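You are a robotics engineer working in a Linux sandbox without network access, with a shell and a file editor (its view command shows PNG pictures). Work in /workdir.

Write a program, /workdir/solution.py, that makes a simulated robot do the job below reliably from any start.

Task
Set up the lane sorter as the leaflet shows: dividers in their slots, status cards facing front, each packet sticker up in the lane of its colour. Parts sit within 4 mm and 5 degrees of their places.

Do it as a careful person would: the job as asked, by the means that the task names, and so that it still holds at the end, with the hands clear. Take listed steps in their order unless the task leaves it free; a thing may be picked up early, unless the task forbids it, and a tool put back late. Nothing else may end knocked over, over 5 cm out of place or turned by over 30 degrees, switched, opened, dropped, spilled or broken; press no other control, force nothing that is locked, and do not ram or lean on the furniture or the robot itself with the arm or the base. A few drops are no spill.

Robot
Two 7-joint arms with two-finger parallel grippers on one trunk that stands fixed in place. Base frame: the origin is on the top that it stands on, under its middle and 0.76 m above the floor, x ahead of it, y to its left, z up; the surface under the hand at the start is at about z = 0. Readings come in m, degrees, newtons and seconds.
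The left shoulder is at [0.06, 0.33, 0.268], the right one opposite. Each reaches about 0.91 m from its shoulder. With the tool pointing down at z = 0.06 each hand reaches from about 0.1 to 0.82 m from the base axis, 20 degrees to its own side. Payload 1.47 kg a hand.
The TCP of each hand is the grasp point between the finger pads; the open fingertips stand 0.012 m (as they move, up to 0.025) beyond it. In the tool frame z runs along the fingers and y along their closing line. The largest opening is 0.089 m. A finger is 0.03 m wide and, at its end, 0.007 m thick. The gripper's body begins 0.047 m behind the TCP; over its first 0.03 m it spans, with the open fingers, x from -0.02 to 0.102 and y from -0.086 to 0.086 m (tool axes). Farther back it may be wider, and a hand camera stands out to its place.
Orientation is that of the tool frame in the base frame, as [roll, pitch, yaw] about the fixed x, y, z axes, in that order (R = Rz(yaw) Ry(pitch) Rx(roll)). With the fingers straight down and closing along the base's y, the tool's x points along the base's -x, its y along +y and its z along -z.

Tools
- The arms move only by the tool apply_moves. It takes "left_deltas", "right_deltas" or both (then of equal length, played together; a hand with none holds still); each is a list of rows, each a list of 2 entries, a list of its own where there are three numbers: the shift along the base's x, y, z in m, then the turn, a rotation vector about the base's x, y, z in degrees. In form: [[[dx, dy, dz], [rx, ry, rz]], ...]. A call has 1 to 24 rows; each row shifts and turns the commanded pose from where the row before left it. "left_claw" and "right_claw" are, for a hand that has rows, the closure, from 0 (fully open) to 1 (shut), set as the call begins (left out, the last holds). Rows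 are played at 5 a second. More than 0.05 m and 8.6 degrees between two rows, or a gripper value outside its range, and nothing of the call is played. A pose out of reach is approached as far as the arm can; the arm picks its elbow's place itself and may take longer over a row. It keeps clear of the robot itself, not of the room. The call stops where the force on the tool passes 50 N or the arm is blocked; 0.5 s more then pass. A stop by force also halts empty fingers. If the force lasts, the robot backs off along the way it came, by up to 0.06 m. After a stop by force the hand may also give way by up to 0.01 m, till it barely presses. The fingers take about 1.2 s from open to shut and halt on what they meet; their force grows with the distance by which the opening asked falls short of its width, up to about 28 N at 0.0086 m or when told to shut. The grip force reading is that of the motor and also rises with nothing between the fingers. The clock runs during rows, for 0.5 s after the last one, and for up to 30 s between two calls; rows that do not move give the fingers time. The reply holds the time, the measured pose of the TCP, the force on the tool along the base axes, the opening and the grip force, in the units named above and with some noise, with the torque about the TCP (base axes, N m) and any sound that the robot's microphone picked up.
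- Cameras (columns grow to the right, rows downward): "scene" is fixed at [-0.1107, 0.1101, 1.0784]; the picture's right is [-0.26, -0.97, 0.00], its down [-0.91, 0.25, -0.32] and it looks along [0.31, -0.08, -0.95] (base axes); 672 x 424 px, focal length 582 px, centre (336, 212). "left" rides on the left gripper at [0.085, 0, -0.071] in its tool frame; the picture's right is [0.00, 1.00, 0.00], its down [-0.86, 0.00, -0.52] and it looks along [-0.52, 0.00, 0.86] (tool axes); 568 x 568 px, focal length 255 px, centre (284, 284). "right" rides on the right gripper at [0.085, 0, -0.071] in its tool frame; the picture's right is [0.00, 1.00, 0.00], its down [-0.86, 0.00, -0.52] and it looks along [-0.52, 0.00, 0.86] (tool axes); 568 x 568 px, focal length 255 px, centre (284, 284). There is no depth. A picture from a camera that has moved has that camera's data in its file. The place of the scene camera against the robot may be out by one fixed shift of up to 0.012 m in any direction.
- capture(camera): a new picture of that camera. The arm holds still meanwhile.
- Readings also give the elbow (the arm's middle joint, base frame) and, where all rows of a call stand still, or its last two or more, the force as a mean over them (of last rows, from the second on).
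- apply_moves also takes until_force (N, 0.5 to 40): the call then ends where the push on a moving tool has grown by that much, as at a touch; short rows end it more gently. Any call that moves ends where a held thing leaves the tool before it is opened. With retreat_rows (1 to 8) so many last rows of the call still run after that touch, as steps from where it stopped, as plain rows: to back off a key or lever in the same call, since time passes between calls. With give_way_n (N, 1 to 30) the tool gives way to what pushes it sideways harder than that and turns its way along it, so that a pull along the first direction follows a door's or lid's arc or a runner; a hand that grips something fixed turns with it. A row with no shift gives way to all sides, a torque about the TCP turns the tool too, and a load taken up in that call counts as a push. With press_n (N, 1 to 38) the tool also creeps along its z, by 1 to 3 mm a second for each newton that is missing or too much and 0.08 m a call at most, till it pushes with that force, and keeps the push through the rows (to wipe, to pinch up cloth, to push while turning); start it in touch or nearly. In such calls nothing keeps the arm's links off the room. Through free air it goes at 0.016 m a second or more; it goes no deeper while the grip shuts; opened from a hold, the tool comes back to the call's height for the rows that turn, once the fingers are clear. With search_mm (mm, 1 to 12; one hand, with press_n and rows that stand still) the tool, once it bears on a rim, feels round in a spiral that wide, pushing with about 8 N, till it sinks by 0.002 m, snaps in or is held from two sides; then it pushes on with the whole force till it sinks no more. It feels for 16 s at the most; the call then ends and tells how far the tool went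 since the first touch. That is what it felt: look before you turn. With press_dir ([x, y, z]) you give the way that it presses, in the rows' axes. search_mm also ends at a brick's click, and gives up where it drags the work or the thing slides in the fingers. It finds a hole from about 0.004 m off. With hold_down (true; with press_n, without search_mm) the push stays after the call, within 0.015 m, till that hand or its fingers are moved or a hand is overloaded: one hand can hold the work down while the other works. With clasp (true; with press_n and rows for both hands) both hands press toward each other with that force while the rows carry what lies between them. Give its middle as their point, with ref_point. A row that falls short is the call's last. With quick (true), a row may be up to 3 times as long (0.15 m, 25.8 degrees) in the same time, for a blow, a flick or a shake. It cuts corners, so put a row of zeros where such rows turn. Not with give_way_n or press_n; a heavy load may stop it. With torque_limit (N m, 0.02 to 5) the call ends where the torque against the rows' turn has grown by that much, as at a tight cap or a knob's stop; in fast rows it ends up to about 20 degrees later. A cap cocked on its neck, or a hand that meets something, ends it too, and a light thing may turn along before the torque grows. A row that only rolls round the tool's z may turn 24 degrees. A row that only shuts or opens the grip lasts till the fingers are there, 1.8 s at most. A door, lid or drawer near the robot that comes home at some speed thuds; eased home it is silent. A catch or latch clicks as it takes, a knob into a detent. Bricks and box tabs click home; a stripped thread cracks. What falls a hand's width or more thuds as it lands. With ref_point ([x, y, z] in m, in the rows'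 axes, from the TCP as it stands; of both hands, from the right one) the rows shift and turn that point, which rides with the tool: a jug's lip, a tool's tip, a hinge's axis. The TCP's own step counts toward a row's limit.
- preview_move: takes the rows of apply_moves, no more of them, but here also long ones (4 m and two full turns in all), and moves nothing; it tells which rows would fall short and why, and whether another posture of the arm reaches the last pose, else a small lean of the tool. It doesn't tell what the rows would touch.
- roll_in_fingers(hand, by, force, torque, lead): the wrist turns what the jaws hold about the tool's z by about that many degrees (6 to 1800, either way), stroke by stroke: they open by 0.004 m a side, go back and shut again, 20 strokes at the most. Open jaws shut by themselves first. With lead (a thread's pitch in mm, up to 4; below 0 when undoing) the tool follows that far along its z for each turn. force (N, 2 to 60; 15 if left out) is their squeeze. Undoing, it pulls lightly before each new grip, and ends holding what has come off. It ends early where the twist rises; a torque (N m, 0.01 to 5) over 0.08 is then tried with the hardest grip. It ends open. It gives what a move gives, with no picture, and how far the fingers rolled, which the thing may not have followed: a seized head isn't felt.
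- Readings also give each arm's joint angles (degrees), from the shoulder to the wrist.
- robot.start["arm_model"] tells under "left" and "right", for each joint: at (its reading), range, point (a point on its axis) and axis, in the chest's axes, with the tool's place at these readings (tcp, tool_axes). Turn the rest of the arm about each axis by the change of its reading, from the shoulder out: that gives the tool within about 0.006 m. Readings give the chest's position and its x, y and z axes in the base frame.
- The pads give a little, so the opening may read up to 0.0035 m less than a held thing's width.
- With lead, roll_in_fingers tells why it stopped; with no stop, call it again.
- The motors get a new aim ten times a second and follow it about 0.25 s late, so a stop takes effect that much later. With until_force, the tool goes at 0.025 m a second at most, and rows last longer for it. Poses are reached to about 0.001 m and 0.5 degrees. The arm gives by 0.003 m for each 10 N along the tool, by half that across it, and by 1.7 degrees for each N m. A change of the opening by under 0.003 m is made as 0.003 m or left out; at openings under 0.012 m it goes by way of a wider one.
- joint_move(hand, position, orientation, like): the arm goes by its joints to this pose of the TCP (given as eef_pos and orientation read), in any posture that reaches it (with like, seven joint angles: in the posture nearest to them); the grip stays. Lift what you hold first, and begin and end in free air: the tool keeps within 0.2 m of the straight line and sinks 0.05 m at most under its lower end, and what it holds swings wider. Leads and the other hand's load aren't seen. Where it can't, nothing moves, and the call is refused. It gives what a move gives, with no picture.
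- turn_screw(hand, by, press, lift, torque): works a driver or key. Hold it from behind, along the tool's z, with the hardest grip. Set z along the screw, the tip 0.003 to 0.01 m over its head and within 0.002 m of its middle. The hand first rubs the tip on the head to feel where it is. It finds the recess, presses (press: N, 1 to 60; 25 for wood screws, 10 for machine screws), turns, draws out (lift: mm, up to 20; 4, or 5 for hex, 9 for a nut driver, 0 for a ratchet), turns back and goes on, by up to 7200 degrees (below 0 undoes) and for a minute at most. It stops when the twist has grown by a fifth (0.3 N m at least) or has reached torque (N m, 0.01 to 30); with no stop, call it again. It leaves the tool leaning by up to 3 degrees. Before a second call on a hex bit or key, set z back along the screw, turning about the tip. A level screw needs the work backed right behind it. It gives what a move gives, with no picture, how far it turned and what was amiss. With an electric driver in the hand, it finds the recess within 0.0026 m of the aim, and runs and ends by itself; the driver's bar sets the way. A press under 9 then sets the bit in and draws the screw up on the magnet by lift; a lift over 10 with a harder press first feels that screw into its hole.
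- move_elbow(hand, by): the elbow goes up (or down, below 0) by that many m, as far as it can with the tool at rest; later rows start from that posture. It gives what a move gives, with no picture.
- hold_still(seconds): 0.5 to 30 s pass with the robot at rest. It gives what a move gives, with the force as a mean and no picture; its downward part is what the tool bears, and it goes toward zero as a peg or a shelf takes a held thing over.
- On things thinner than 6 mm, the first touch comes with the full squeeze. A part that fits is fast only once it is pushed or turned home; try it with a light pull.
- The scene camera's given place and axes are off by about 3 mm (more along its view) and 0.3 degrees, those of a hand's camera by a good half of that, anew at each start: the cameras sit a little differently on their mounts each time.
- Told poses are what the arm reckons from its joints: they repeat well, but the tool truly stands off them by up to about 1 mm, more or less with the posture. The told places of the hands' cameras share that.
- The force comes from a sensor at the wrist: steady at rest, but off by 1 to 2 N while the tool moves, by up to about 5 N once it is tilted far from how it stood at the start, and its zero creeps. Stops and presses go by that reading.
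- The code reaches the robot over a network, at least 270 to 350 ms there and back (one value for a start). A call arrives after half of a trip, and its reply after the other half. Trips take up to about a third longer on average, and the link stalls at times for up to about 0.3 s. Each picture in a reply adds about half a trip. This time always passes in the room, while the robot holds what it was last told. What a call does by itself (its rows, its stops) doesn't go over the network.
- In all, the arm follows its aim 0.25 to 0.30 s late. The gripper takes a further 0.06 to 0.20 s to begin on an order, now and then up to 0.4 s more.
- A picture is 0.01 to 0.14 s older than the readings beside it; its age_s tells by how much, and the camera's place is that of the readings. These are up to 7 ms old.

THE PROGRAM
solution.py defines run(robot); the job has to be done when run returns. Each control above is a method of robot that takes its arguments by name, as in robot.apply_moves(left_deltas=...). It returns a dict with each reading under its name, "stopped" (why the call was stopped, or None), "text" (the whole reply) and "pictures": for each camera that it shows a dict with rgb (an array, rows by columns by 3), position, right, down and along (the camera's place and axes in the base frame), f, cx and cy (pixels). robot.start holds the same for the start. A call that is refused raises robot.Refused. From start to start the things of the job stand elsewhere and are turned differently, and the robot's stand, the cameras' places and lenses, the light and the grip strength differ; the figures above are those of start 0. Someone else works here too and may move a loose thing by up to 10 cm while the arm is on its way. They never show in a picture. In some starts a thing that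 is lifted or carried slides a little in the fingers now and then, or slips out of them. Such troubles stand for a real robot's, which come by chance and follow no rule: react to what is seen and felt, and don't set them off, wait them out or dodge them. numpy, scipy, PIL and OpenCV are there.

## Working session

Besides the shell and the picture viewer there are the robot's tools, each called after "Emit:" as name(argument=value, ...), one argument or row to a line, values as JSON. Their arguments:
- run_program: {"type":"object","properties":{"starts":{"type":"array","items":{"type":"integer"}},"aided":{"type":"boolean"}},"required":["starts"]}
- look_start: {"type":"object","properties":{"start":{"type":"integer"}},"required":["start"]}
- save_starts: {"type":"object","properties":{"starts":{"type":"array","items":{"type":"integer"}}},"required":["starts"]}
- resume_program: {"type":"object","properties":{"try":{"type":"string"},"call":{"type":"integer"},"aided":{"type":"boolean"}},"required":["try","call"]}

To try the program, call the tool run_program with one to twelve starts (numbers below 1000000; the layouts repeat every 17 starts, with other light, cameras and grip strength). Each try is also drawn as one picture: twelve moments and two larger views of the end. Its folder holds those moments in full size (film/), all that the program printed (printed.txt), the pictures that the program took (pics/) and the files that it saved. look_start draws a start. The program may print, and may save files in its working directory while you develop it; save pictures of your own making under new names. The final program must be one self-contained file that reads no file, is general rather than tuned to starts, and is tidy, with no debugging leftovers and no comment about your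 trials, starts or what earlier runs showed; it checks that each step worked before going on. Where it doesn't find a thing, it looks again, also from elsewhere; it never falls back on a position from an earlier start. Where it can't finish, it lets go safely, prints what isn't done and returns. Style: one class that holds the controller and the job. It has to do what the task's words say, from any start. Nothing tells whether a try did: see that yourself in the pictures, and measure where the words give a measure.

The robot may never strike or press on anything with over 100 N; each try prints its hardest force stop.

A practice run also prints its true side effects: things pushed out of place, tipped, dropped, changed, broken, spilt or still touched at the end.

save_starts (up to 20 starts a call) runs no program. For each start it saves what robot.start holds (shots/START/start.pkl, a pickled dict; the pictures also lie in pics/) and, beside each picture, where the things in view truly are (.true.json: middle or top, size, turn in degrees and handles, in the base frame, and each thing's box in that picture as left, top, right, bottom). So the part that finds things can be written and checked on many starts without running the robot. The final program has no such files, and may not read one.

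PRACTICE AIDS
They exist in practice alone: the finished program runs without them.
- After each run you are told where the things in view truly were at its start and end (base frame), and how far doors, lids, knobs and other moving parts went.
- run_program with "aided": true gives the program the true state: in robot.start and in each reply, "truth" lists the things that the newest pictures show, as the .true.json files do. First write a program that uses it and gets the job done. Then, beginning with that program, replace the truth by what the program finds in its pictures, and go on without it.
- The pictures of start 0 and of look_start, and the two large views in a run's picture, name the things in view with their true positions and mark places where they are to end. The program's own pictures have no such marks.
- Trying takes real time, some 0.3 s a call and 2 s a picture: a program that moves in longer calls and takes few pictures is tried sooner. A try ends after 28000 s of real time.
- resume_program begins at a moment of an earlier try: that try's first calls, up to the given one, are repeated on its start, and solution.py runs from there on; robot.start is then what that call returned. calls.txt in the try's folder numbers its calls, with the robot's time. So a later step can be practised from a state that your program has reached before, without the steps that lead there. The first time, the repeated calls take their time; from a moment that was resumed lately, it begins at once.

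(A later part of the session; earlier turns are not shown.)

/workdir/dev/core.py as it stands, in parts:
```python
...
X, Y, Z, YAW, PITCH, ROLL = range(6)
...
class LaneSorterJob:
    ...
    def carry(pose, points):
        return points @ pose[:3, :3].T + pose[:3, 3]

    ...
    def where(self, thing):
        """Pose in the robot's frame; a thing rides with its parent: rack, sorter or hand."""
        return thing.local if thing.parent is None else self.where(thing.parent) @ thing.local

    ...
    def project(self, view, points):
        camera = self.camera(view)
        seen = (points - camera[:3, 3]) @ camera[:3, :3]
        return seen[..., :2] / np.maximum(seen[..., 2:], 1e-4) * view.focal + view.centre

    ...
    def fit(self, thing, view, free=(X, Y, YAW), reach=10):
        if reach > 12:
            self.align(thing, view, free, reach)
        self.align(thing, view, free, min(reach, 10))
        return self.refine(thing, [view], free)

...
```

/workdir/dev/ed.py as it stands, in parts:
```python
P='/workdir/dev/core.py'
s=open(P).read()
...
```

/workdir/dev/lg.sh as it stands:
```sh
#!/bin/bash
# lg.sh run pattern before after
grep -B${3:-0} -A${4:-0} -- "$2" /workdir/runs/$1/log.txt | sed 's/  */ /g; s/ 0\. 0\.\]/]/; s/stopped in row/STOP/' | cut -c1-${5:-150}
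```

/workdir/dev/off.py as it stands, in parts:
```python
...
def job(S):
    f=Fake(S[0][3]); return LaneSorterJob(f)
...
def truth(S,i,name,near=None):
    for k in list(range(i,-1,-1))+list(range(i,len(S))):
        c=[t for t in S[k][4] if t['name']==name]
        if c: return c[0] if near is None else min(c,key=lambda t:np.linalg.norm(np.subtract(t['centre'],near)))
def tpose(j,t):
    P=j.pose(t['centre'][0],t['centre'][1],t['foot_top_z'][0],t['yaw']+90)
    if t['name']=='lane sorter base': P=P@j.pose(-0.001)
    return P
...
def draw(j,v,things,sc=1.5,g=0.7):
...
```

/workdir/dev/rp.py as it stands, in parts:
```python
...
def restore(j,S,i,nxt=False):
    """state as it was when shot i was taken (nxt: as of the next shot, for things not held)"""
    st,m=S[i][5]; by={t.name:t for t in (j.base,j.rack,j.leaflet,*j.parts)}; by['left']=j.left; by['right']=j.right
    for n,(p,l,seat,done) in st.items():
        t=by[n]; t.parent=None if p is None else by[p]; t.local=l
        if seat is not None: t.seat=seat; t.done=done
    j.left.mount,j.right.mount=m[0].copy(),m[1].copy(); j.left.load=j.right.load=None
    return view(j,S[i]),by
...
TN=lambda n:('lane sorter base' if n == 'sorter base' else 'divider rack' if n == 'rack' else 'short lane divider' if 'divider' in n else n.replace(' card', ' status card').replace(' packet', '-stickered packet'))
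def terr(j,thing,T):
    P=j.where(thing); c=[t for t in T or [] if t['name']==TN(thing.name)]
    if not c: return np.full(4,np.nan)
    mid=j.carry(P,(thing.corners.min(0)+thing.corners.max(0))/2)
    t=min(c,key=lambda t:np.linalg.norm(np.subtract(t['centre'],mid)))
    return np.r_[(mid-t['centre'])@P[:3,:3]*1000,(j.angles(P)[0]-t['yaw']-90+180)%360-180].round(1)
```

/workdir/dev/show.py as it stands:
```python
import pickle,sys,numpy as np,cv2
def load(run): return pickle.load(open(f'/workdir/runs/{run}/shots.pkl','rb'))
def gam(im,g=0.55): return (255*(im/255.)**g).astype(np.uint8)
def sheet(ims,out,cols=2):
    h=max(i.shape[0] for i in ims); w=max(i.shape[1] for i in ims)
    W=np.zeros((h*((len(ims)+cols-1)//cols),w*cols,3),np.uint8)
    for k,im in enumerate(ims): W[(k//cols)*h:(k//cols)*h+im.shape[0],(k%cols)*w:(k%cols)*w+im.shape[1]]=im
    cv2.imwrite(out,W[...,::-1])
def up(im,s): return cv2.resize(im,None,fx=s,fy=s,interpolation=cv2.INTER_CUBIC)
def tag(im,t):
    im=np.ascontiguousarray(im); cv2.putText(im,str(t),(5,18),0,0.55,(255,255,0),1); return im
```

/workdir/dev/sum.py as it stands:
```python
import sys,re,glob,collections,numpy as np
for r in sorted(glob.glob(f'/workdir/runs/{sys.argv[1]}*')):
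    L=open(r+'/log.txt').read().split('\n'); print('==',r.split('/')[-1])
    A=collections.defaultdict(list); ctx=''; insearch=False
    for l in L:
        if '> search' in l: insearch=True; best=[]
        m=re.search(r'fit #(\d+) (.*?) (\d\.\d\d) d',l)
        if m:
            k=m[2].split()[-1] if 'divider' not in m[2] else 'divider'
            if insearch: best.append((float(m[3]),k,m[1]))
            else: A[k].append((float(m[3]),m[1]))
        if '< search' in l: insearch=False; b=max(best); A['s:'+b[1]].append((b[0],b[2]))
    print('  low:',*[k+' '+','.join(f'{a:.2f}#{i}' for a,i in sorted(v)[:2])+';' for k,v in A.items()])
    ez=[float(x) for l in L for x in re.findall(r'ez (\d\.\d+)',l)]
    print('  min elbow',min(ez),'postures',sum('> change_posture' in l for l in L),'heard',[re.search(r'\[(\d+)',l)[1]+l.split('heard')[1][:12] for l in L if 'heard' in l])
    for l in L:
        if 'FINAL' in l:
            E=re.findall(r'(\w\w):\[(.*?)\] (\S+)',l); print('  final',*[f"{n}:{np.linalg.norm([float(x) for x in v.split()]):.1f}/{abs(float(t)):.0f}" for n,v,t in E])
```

```bash
cd /workdir; python dev/sum.py 012
```

```text
== 012_start17
  low: s:base 1.00#0; base 0.89#53,0.97#59; s:leaflet 1.00#4; s:rack 0.85#8,0.87#29; rack 0.49#9,0.77#27; divider 0.91#9,0.92#17; card 0.36#25,0.50#28; s:packet 0.08#63,0.12#60; packet 0.03#61,0.67#57;
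  min elbow 0.35 postures 0 heard []
  final d1:0.3/0 d2:1.0/0 d3:1.2/0 yc:0.5/0 bc:0.6/0 gc:0.7/0 rc:1.1/0 rp:0.8/0 yp:0.7/0 gp:0.7/0 bp:381.5/9
== 012_start19
  low: s:base 1.00#0; base 0.84#71,0.90#2; s:leaflet 0.83#4; s:rack 0.67#8,1.00#81; rack 0.52#9,0.92#84; divider 0.00#83,0.00#84; card 0.79#27,0.85#42; s:packet 0.13#51,0.17#46; packet 0.72#48,0.87#59;
  min elbow 0.39 postures 1 heard []
  final d1:0.7/0 d2:27.7/1 d3:0.4/0 yc:0.7/0 bc:0.7/0 gc:0.2/0 rc:0.4/0 rp:0.9/0 yp:0.9/0 gp:1.2/0 bp:1.3/1
== 012_start26
  low: s:base 1.00#0; base 0.75#7,0.81#46; s:leaflet 0.83#4; s:rack 0.83#34,0.96#8; rack 0.60#9,0.73#35; divider 0.69#24,0.92#9; card 0.18#41,0.51#42; s:packet 0.13#64,0.15#69; packet 0.62#66,0.80#77;
  min elbow 0.39 postures 0 heard []
  final d1:0.2/0 d2:33.7/84 d3:1.0/0 yc:0.8/1 bc:2.1/1 gc:2.1/0 rc:2.9/1 rp:1.3/0 yp:2.8/0 gp:1.1/1 bp:247.2/147
== 012_start30
  low: s:base 1.00#0; base 0.90#52,0.90#57; s:leaflet 0.72#4; s:rack 0.83#8,0.87#35; rack 0.52#9,0.64#36; divider 0.71#97,0.76#96; card 0.18#52,0.19#67; s:packet 0.10#75,0.11#80; packet 0.59#77,0.71#88;
  min elbow 0.29 postures 8 heard []
  final d1:0.9/0 d2:0.2/0 d3:1.1/0 yc:0.9/0 bc:0.5/0 gc:1.4/0 rc:0.9/0 rp:1.8/0 yp:1.1/0 gp:1.0/0 bp:1.0/0
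```

```bash
cd /workdir && cat > dev/moves.py <<'E'
import sys; sys.path.insert(0,'/workdir/dev')
from show import *
S=load(sys.argv[1]); name=sys.argv[2]; last=None
for i,s in enumerate(S):
    c=sorted((*[round(x*1000) for x in t['centre']],round(t['yaw']),*[round(x*1000) for x in t['foot_top_z']]) for t in s[4] if name in t['name'])
    if c and (last is None or len(c)!=len(last) or np.abs(np.subtract(c,last)).max()>1): print(i,f"{s[3]['time_s']:.0f}s",*c); last=c
E
python dev/moves.py 012_start19 'short lane' | tail -n +6 | head -24| cut -c1-150; echo;  python dev/moves.py 012_start26 'short lane' | tail -n +6 | cut -c1-150 | head -24
```

```text
23 195s (266, -53, 186, -83, 153, 219) (276, -149, 47, -83, 14, 79) (288, -243, 47, -83, 14, 79)
24 210s (265, -55, 47, -83, 14, 79) (276, -149, 47, -83, 14, 79) (288, -243, 47, -83, 14, 79)
66 602s (265, -55, 47, -83, 14, 79) (274, -151, 60, -81, 13, 107) (288, -243, 47, -83, 14, 79)
75 663s (265, -55, 47, -83, 14, 79) (288, -243, 47, -83, 14, 79) (295, -147, 183, 97, 136, 230)
77 682s (265, -55, 47, -83, 14, 79) (288, -243, 47, -83, 14, 79) (295, -146, 183, 97, 135, 232)
79 701s (265, -55, 47, -83, 14, 79) (288, -243, 47, -83, 14, 79) (295, -146, 184, 97, 134, 234)
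81 738s (257, -130, 46, -82, 33, 59) (265, -55, 47, -83, 14, 79) (288, -243, 47, -83, 14, 79)

23 189s (220, 94, 47, -56, 14, 79) (273, 14, 47, -56, 14, 79) (325, -65, 182, -57, 148, 216)
24 204s (220, 94, 47, -56, 14, 79) (273, 14, 47, -56, 14, 79) (324, -66, 47, -57, 14, 79)
79 710s (220, 94, 47, -57, 14, 79) (284, 6, 53, -66, 14, 93) (324, -66, 47, -57, 14, 79)
84 752s (220, 94, 47, -57, 14, 79) (295, -3, 30, -141, 14, 46) (324, -66, 47, -57, 14, 79)
87 781s (220, 94, 47, -57, 14, 79) (296, -1, 30, -141, 14, 46) (324, -66, 47, -57, 14, 79)
```

```bash
cd /workdir && dev/lg.sh 012_start19 'install blue packet' 0 70 150 | grep -v -E 'fit.*(green|yellow) packet' | sed 's/ off .*F / F /; s/ q .*ez [^]]*\]//' | grep -A24 'place right' ; python -c "
import sys; sys.path.insert(0,'dev')
from rp import *
ims=[]
for r,i in (('012_start19',65),('012_start19',66),('012_start26',78),('012_start26',79)):
    S=load(r); ims.append(tag(up(gam(S[i][2]['rgb'],0.7)[:480][::-1,::-1],1.2),f'{r} {i}'))
sheet(ims,'view/a.png')"
```

```text
[411 575s] > place right blue packet
[413 577s] go r [ 296. -444. 220. -358.] F [-0.1 -0.3 -0.8] 
[415 588s] go r [ 271. -102. 220. 7.] F [-0.1 -0.5 -0.5] 
[417 590s] fit #65 sorter base 0.99 d [ 0.1 -0.3 0. 0. 0. 0. ] err [ 0.3 -0.1 -0.5] 0.1
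[419 592s] go r [ 271. -102. 220. 7.] F [-0.1 -0.2 -0.7] 
[420 593s] go r [ 271. -102. 101. 7.] F [-0.2 -0.4 -0.5] 
[421 597s] go r [ 271. -102. 50. 7.] F [ 0.1 -0.4 -0.3] STOP 11 (right han
[422 598s] go r [ 271. -101. 56. 7. -0. 0.] F [ 0.1 -0.2 0.4] 
[422 598s] > check right blue packet
[424 600s] go r [ 271. -101. 220. 7.] F [ 0.1 -0.3 0.1] 
[426 602s] fit #66 sorter base 0.99 d [-0.1 0.3 0. 0. 0. 0. ] err [ 0.1 0.2 -0.5] 0.1
[426 602s] > is_seated blue packet 
[426 602s] fit #66 blue packet 1.00 d [ 0.7 -0.3 0.4 -0.1 0. 0. ] err [ 0.4 -0.3 -0.4] 0.2
[426 602s] < is_seated True
[426 602s] < check True
[426 602s] > inspect 
[428 604s] go r [260. -8. 220. 7.] F [-0.1 -0.2 0.3] 
[430 606s] fit #67 sorter base 0.97 d [-0.2 0.2 0. -0. 0. 0. ] err [-0.1 0.4 -0.5] 0.1
[430 606s] > is_seated divider 3 
[430 606s] fit #67 divider 3 1.00 d [ 0. 0. 0.7 0. -0.7 0. ] err [-0.1 0.5 0.7] 0.1
[430 606s] < is_seated True
[430 606s] > is_seated yellow card 
[430 606s] fit #67 yellow card 0.96 d [ 0. 0. -0.3 0. 0. 1. ] err [-0.2 0.7 -0.3] 0.1
[430 606s] < is_seated True
[430 606s] > is_seated yellow packet 
```

View /workdir/view/a.png

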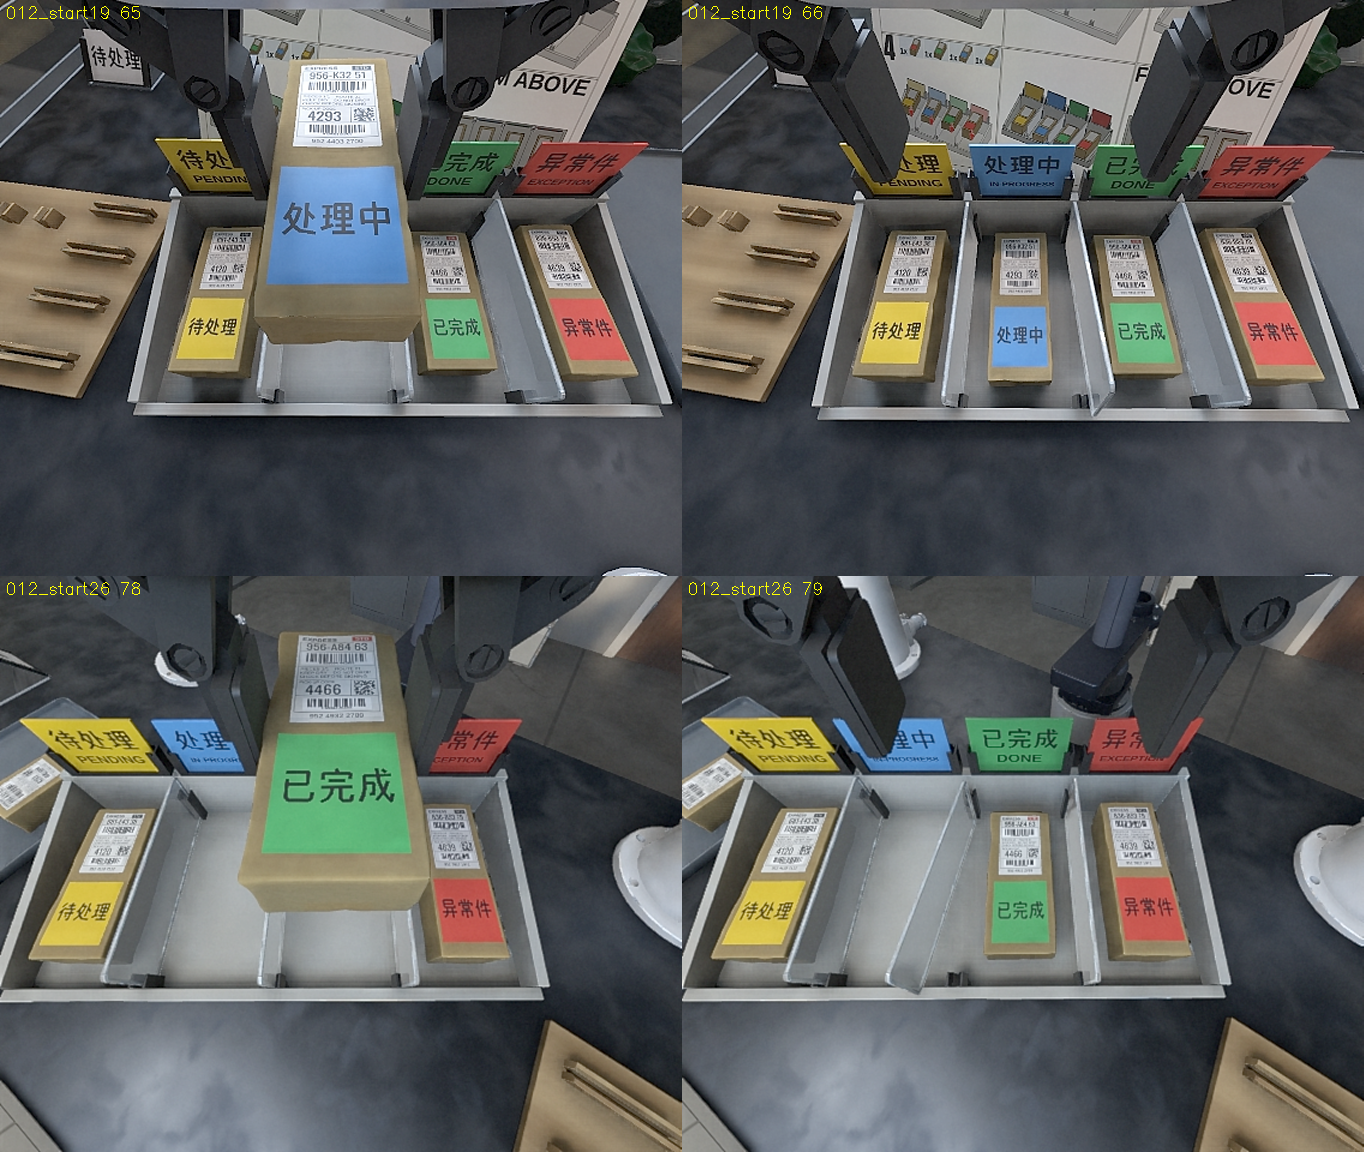

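```bash
cd /workdir && grep PREVIEW runs/012_start17/log.txt | head -2 | cut -c1-300; dev/lg.sh 012_start30 'install yellow card' 0 40 250 | sed 's/ gap .* q / q /' | grep -v sorter | sed -n '12,34p'; for r in 17 26; do echo; dev/lg.sh 012_start$r 'install yellow card' 0 330 190 | sed 's/ gap .* q .*STOP/ STOP/' | grep -E 'fit.*(card|base)|STOP' | sed 's/STOP.*/STOP/' | awk '/install red packet/{exit}1' | head -34; done
```

```text
[487 665s] PREVIEW right hand would fall short: row 4 (row 4: the arm would meet the robot's body; short by 0.036 m and 0.0 degrees; no clear posture reaches the last pose from here; it does with the tool turned by [-12.0, 9.0, 0.0] degrees about the base axes)
[488 665s] PREVIEW right hand would fall short: row 7 (row 7: the arm would meet the robot's body; short by 0.054 m and 0.0 degrees; no clear posture reaches the last pose from here; it does with the tool turned by [-12.0, 9.0, 0.0] degrees about the base axes)
[171 224s] fit #27 yellow card 0.82 d [0.1 0. 0. 0.2 0.1 0. ] err [ 0.1 0.6 -0. ] 0.1
[172 226s] go l [315. 293. 72. 90. -0. 1.] off [ 0.1 0.1 -0.1] q [ 21 -26 -16 170 -11 36 -74] ez 0.55 [-1 37] 
[173 227s] go l [315. 293. 107. 90.] off [-1.1 -0.1 0.3] q [ 21 -34 -14 168 -11 46 -74] ez 0.54 [-4 38] 
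[173 227s] > place left yellow card
[175 229s] go l [314. 293. 220. 90. -0. -0.] off [ 0.3 -0.1 -1. ] q [ 22 -45 -11 155 -8 70 -74] ez 0.51 [-9 40] 
[176 234s] go l [260. -82. 220. -81.] off [ 0.1 0.7 -0.7] q [ 156 -26 -82 119 -28 68 -175] ez 0.53 [19 33] 
[177 236s] go l [163. -82. 220. -81.] off [ 0.1 0.5 -0.5] q [ 152 -25 -69 126 -25 66 -165] ez 0.54 [17 33] 
[180 237s] PREVIEW left hand would fall short: row 1 (row 1: joint 1 at its end (1 is at the shoulder); short by 0.01 m and 0.0 degrees; another posture of the arm reaches the last pose)
[181 237s] PREVIEW left hand would fall short: row 6, 7 (row 6: joint 1 at its end (1 is at the shoulder); short by 0.009 m and 52.0 degrees; another posture of the arm reaches the last pose)
[182 240s] go l [ 138. -143. 220. -81.] off [3.3 8.6 0.8] q [ 176 -14 -90 117 -16 63 -169] ez 0.55 [13 28] 
[182 240s] > change_posture left
[183 241s] go l [ 141. -135. 300. -81. -0. -0.] off [0. 0.5 0.2] q [ 169 -17 -80 106 -17 77 -168] ez 0.55 [14 29] 
[185 243s] go l [ 138. -143. 220. -81.] off [ 1.2 3.1 19.4] q [ 175 -17 -88 114 -18 66 -166] ez 0.55 [14 28] 
[185 243s] ! place the hand did not get where it should
[185 243s] > put_back left
[186 243s] PREVIEW left hand would fall short: row 1 (row 1: joint 1 at its end (1 is at the shoulder); short by 0.038 m and 1.0 degrees; another posture of the arm reaches the last pose)
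[187 245s] go l [ 260. -140. 239. -81. -1. 0.] off [-38.3 -0.3 0.6] q [ 175 -32 -90 109 -34 73 -165] ez 0.52 [22 28] 
[187 245s] > change_posture left
[188 246s] go l [ 222. -140. 300. -81. -1. 0.] off [-0.7 0.1 0.3] q [ 175 -30 -86 101 -31 81 -167] ez 0.52 [20 29] 
[190 248s] go l [ 260. -140. 239. -81. -1. 0.] off [-3.8 -0.3 11.6] q [ 175 -30 -94 105 -32 74 -170] ez 0.52 [21 29] 
[191 253s] go l [315. 293. 220. 90.] off [-0.1 0.5 -0.1] q [ 59 -59 -40 152 -34 82 -48] ez 0.45 [-2 54] 
[192 255s] go l [315. 293. 132. 90.] off [ 0.1 -0.3 -0.3] q [ 59 -55 -51 162 -44 66 -46] ez 0.46 [-2 53] 
[193 258s] go l [315. 293. 66. 90. 0. -0.] off [ 0.5 0.2 17.1] q [ 60 -47 -61 166 -51 55 -45] ez 0.49 [ 0 52] STOP 12 (left hand): the force on the tool changed by as muc 

[158 220s] fit #25 yellow card 0.36 d [ 0.1 1.2 0. -2.4 -1.2 0. ] err [-1.8 0.8 0. ] -0.9
[166 234s] fit #27 yellow card 0.89 d [-1.2 0.6 0. 1.3 0. 0. ] err [-1.1 -0.8 0. ] 1.0
[166 234s] fit #27 blue card 0.96 d [-0.5 1.1 0. -0.1 0. 0. ] err [-0.4 0.2 -0. ] -0.4
[166 234s] fit #27 green card 1.00 d [-1.5 0.7 0. 1.2 0. 0. ] err [-1.3 -0.5 -0. ] 0.9
[166 234s] fit #27 red card 1.00 d [-0.6 0.6 0. 0.5 0. 0. ] err [-0.5 -0.1 -0. ] 0.2
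[172 240s] fit #28 yellow card 0.50 d [-0.9 2.2 0. -2. -0.3 0. ] err [-2.2 1.3 0. ] -0.9
[180 254s] fit #30 yellow card 0.82 d [-1.3 0.8 0. 1.9 0. 0. ] err [-1.4 -0.6 -0. ] 1.6
[180 254s] fit #30 blue card 0.96 d [-0.4 -0.8 0. -0.3 0. 0. ] err [-0.4 -1.8 -0. ] -0.6
[180 254s] fit #30 green card 0.96 d [-1.4 0.6 0. 0.2 0. 0. ] err [-1.4 -0.6 -0. ] -0.0
[180 254s] fit #30 red card 1.00 d [-0.6 0.7 0. 0.7 0. 0. ] err [-0.6 -0. -0. ] 0.4
[186 260s] fit #31 yellow card 0.51 d [-1.1 2.3 0. -2.7 0.2 -0. ] err [-2.4 1.6 -0. ] -1.1
[194 267s] fit #32 yellow card 1.00 d [ 3. 0. 0. 0.5 -1.2 0. ] err [-0. 1.6 -0. ] -0.6
[197 272s] fit #33 yellow card 0.84 d [-0.7 -0. 0. 0.2 0.6 0. ] err [-0.4 1.6 -0. ] -0.4
[205 282s] fit #34 sorter base 1.00 d [-0.4 -0.3 0. 0.1 0. 0. ] err [-0.3 -0.9 -0.5] 0.1
[209 288s] go l [287. 118. 132. 88.] off [ 0. 0.6 34. ] STOP
[214 293s] fit #35 sorter base 1.00 d [0.2 0.2 0. 0. 0. 0. ] err [-0.1 -0.7 -0.5] 0.1
[218 300s] go l [288. 119. 132. 88.] off [0.6 0. 5.9] STOP
[224 307s] fit #36 sorter base 0.98 d [ 0.2 -0. 0. -0. 0. 0. ] err [ 0.2 -0.7 -0.5] 0.0
[224 307s] fit #36 yellow card 0.95 d [ 0. -0. 1.4 0. 0. 1.2] err [-0. -0.8 1.4] 0.0
[231 314s] fit #37 blue card 1.00 d [-0.7 1.8 0. -0. -0.2 0. ] err [-0.2 0.1 0. ] -0.6
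[238 320s] fit #38 blue card 0.98 d [ 0.4 0. -0. 0. 0. 0. ] err [0.2 0.1 0. ] -0.6
[241 325s] fit #39 blue card 1.00 d [ 0.3 0. -0. 0. -0.1 -0. ] err [0.5 0.1 0. ] -0.6
[249 337s] fit #40 sorter base 1.00 d [-0.4 0. 0. 0. 0. 0. ] err [-0.2 -0.7 -0.5] 0.1
[253 342s] go l [284. 23. 131. 88.] off [ 1. 0.3 31.3] STOP
[258 346s] fit #41 sorter base 1.00 d [ 0. -0.2 0. 0. 0. 0. ] err [-0.2 -0.8 -0.5] 0.1
[262 353s] go l [284. 24. 131. 88.] off [ 0.1 -0.1 6. ] STOP
[268 360s] fit #42 sorter base 0.98 d [ 0. 0.4 0. -0.1 0. 0. ] err [-0.2 -0.4 -0.5] 0.0
[268 360s] fit #42 blue card 0.95 d [ 0. 0. -0.1 0. 0. -0.8] err [-0.6 -0.4 -0.1] 0.0
[275 366s] fit #43 green card 1.00 d [-0.1 1. 0. -0.6 -0. 0. ] err [-0.5 0.4 0. ] 0.4
[283 374s] fit #44 green card 0.98 d [ 0.5 0. 0. 0.1 -0.1 0. ] err [-0.1 0.4 0. ] 0.5
[286 378s] fit #45 green card 0.90 d [-0.2 0. -0. -0.1 0. 0. ] err [-0.3 0.4 0. ] 0.4
[295 390s] fit #46 sorter base 1.00 d [-0.2 -0.5 0. 0.1 0. 0. ] err [-0.4 -0.9 -0.5] 0.1
[299 397s] go l [281. -72. 132. 88.] off [-0. 0.1 5.9] STOP
[306 404s] fit #47 sorter base 0.99 d [ 0.4 0.1 0. -0.1 0. 0. ] err [ 0. -0.8 -0.5] 0.0

[153 210s] fit #25 yellow card 0.67 d [-0.9 -2.2 0. 0.6 -0.2 0. ] err [-0.6 -2.3 0. ] 1.3
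[160 216s] fit #26 yellow card 1.00 d [ 1.5 -0. 0. -1.1 -0.1 -0. ] err [ 0.8 -2.3 0. ] 0.3
[163 221s] fit #27 yellow card 1.00 d [ 0.5 -0. -0. -0. -0.3 0. ] err [ 1.2 -2.3 -0. ] 0.3
[170 233s] fit #28 sorter base 1.00 d [ 0.6 -0.6 0. -0. 0. 0. ] err [-0.5 0.5 -0.5] 0.7
[174 239s] go l [ 281. -152. 132. 124.] off [-0.2 -0.3 35.2] STOP
[179 243s] fit #29 sorter base 0.99 d [ 0.2 -0. 0. 0. 0. 0. ] err [-0.3 0.5 -0.5] 0.7
[183 249s] go l [ 280. -151. 132. 124.] off [-0.1 0.5 32.3] STOP
[188 253s] fit #30 sorter base 1.00 d [-0. 0.1 0. -0. 0. 0. ] err [-0.4 0.5 -0.5] 0.7
[192 259s] go l [ 281. -153. 132. 124.] off [-0.1 -0.4 35.1] STOP
[197 263s] fit #31 sorter base 1.00 d [-0.2 -0.2 0. 0. 0. 0. ] err [-0.6 0.4 -0.5] 0.7
[201 269s] go l [ 280. -152. 132. 124.] off [-0.2 -0.3 34.9] STOP
[206 274s] fit #32 sorter base 1.00 d [0.2 0.2 0. 0. 0. 0. ] err [-0.4 0.5 -0.5] 0.7
[210 280s] go l [ 281. -152. 132. 124.] off [-0.1 -0.2 33.9] STOP
[215 284s] fit #33 sorter base 1.00 d [-0.2 0.1 0. -0. 0. 0. ] err [-0.6 0.6 -0.5] 0.6
[219 290s] go l [ 281. -152. 132. 124.] off [ 0.6 -0. 33.3] STOP
[224 302s] go l [316. 289. 66. 270. 0. 1.] off [ 0.8 -0.7 6.4] STOP
[235 323s] fit #35 yellow card 0.93 d [-1. 1.3 0. 1.1 0. 0. ] err [ 0.6 0.3 -0. ] 0.9
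[235 323s] fit #35 blue card 0.74 d [-1.9 3.2 0. 2.1 0. 0. ] err [-0.1 3.6 -0. ] 2.9
[235 323s] fit #35 green card 0.95 d [-1.4 1. 0. -0. 0. 0. ] err [ 0.3 -0.6 0. ] 0.7
[235 323s] fit #35 red card 1.00 d [-1. 0.6 0. 0.2 0. 0. ] err [ 0.6 0.3 -0. ] 1.0
[241 329s] fit #36 yellow card 0.67 d [-0.8 -2.1 0. -0.1 -0.3 0. ] err [-0.3 -1.8 0. ] 0.8
[248 336s] fit #37 yellow card 1.00 d [ 2.2 0. -0. -0.6 -0.8 -0. ] err [ 1.6 -1.7 -0. ] 0.2
[251 340s] fit #38 yellow card 1.00 d [-0.9 0. 0. -0.4 0.9 0. ] err [ 1.1 -1.7 -0. ] -0.2
[258 352s] fit #39 sorter base 1.00 d [0.2 0. 0. 0. 0. 0. ] err [-0.4 0.6 -0.5] 0.7
[262 358s] go l [ 281. -152. 132. 124.] off [ 0.1 0.7 34. ] STOP
[267 362s] fit #40 sorter base 1.00 d [-0.1 -0.2 0. 0. 0. 0. ] err [-0.6 0.5 -0.5] 0.7
[271 369s] go l [ 280. -151. 132. 124.] off [-0.3 0.3 11.3] STOP
[277 375s] fit #41 sorter base 0.90 d [0.3 0.3 0. 0. 0. 0. ] err [-0.3 0.8 -0.5] 0.7
[277 375s] fit #41 yellow card 0.18 d [0. 0. 4.5 0. 0. 0.2] err [-0.3 1. 4.5] -0.3
[283 379s] fit #42 sorter base 0.85 d [ 0.1 -0. 0. -0. 0. 0. ] err [-0.1 0.8 -0.5] 0.7
[283 379s] fit #42 yellow card 0.51 d [-1.6 2.4 -0. -0. 1.3 0. ] err [-1.1 1.4 5.3] -0.0
[291 386s] fit #43 yellow card 1.00 d [ 0.4 0. 0. -0.1 -0.5 0. ] err [-1. 1.4 5.3] -0.1
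[294 390s] fit #44 yellow card 0.95 d [ 0.5 -0. 0. 0.2 -0.4 0. ] err [-0.7 1.4 5.3] 0.1
[301 398s] fit #45 sorter base 1.00 d [-0.2 -0.3 0. -0. 0. 0. ] err [-0.4 0.5 -0.5] 0.7
```

```bash
cd /workdir && cat >> dev/rp.py <<'E'
def crop(j,v,t,half=70,sc=5,things=None,at=None):
    im=draw(j,v,things if things is not None else [t],sc); p=j.carry(j.where(t),(t.corners.min(0)+t.corners.max(0))/2 if at is None else np.array(at))
    c=j.project(v,p)*sc; h=int(half*sc); x=int(np.clip(568*sc-c[0],h,568*sc-h)); y=int(np.clip(480*sc-c[1],h,480*sc-h)); return np.ascontiguousarray(im[y-h:y+h,x-h:x+h])
E
python -c "
import sys; sys.path.insert(0,'dev')
from rp import *
ims=[]
for r,i,n in (('012_start17',25,'yellow card'),('012_start26',25,'yellow card'),('012_start26',41,'yellow card'),('012_start30',52,'blue card'),('012_start17',37,'blue card'),('012_start26',35,'blue card')):
    S=load(r); j=job(S); v,by=restore(j,S,i); t=by[n]; t.parent=None; t.local=tpose(j,truth(S,i,TN(n))); a=j.fit(t,v,(X,Y,YAW,PITCH),3); ims.append(tag(crop(j,v,t,55,4.5),f'{r} {i} {a:.2f} {terr(j,t,S[i][4])}'))
sheet(ims,'view/a.png',3)"
```

```text
(no output)
```

View /workdir/view/a.png

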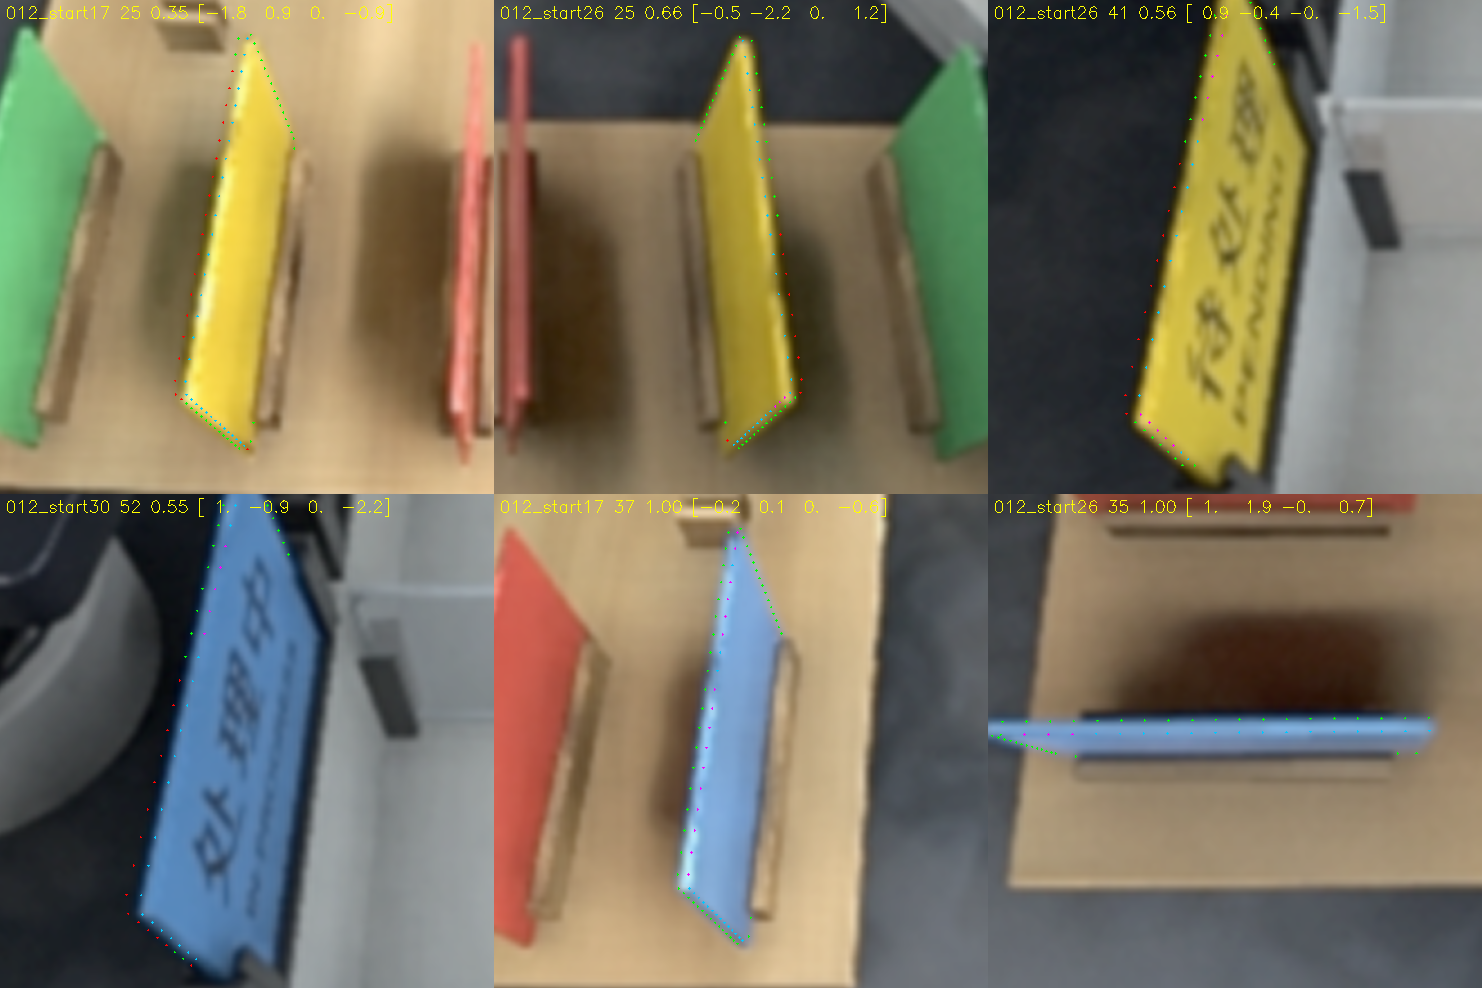

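```bash
cd /workdir && grep -n -i -E 'packet' dev/aided1.py | head -12; grep -E ' go r' runs/012_start17/log.txt | tail -12 | head -3 | cut -c1-170; grep -B2 -A3 PREVIEW runs/012_start17/log.txt | head -8 | cut -c1-150; grep -E 'go r \[ ?(19[0-9]|2[0-6][0-9])\. +-?(1[0-9][0-9]|[23][0-9][0-9])\. +[45][0-9]\.' runs/012_start17/log.txt | cut -c1-150 | head
```

```text
106:        n=col+'-stickered packet'; p,a,t=x.get(n); w,_,H=t['size']
[475 652s]      go r [197. -69. 220.  -2.   0.   0.] off [ 0.4 -0.3  0.3] gap 53.1 F [-0.1 -0.4 -1.3] q [  68  -35   -5  150   -3   66 -113] ez 0.54 [  1 -44]  
[479 655s]      go r [197. -69. 220.  -2.   0.   0.] off [ 0.3 -0.3  0.3] gap 53.1 F [-0.2 -0.3 -1.3] q [  68  -35   -5  149   -3   66 -113] ez 0.54 [  1 -44]  
[480 657s]      go r [197. -69. 103.  -2.   0.   0.] off [-0.4  0.6 -0.6] gap 53.1 F [-0.3 -0.4 -1. ] q [  67  -22   -5  162   -4   40 -113] ez 0.56 [  4 -39]  
[486 665s] > install blue packet
[486 665s]   > pick right blue packet
[487 665s] PREVIEW right hand would fall short: row 4 (row 4: the arm would meet the robot's body; short by 0.036 m and 0.0 degrees; no clear posture 
[488 665s] PREVIEW right hand would fall short: row 7 (row 7: the arm would meet the robot's body; short by 0.054 m and 0.0 degrees; no clear posture 
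[488 665s]     ! pick it is out of the reach of the right hand
[488 665s]   > put_back right
[490 668s]    go r [260. -70. 220.  -2.   0.   0.] off [ 0.7  0.  -0.4] gap 88.8 F [-0.1 -0.4  0. ] q [  64  -28  -10  144   -5   63 -121] ez 0.55 [  
[491 673s]    go r [ 300. -500.  400. -170.    0.    0.] off [-0.6 -1.3  0.4] gap 88.8 F [-0.2 -0.5 -0.1] q [ -2 -37 -21 118 -12  97 -30] ez 0.53 [ -7
[385 510s]      go r [ 194. -164.   54.   -2.    0.    0.] off [-0.5 -0.2  4.7] gap 47.1 F [ 0.  -0.4  0.5] q [  56  -36   -8  180   -8   36 -122] ez 
[386 511s]      go r [ 193. -164.   59.   -2.   -0.    0.] off [-0.2  0.8  0.1] gap 53.7 F [ 0.  -0.4 -0.2] q [  56  -36   -8  179   -8   36 -122] ez 
[439 593s]      go r [203. 121.  53.  -2.   0.   0.] off [-0.3  0.7  5.4] gap 51.3 F [-0.5 -1.   1.2] q [  79   16   -7  128    3   36 -108] ez 0.54 [
[440 595s]      go r [203. 121.  59.  -2.  -0.  -0.] off [0. 0. 0.] gap 56.7 F [-0.3 -0.3  0. ] q [  79   16   -7  128    3   36 -108] ez 0.54 [  9 -2
```

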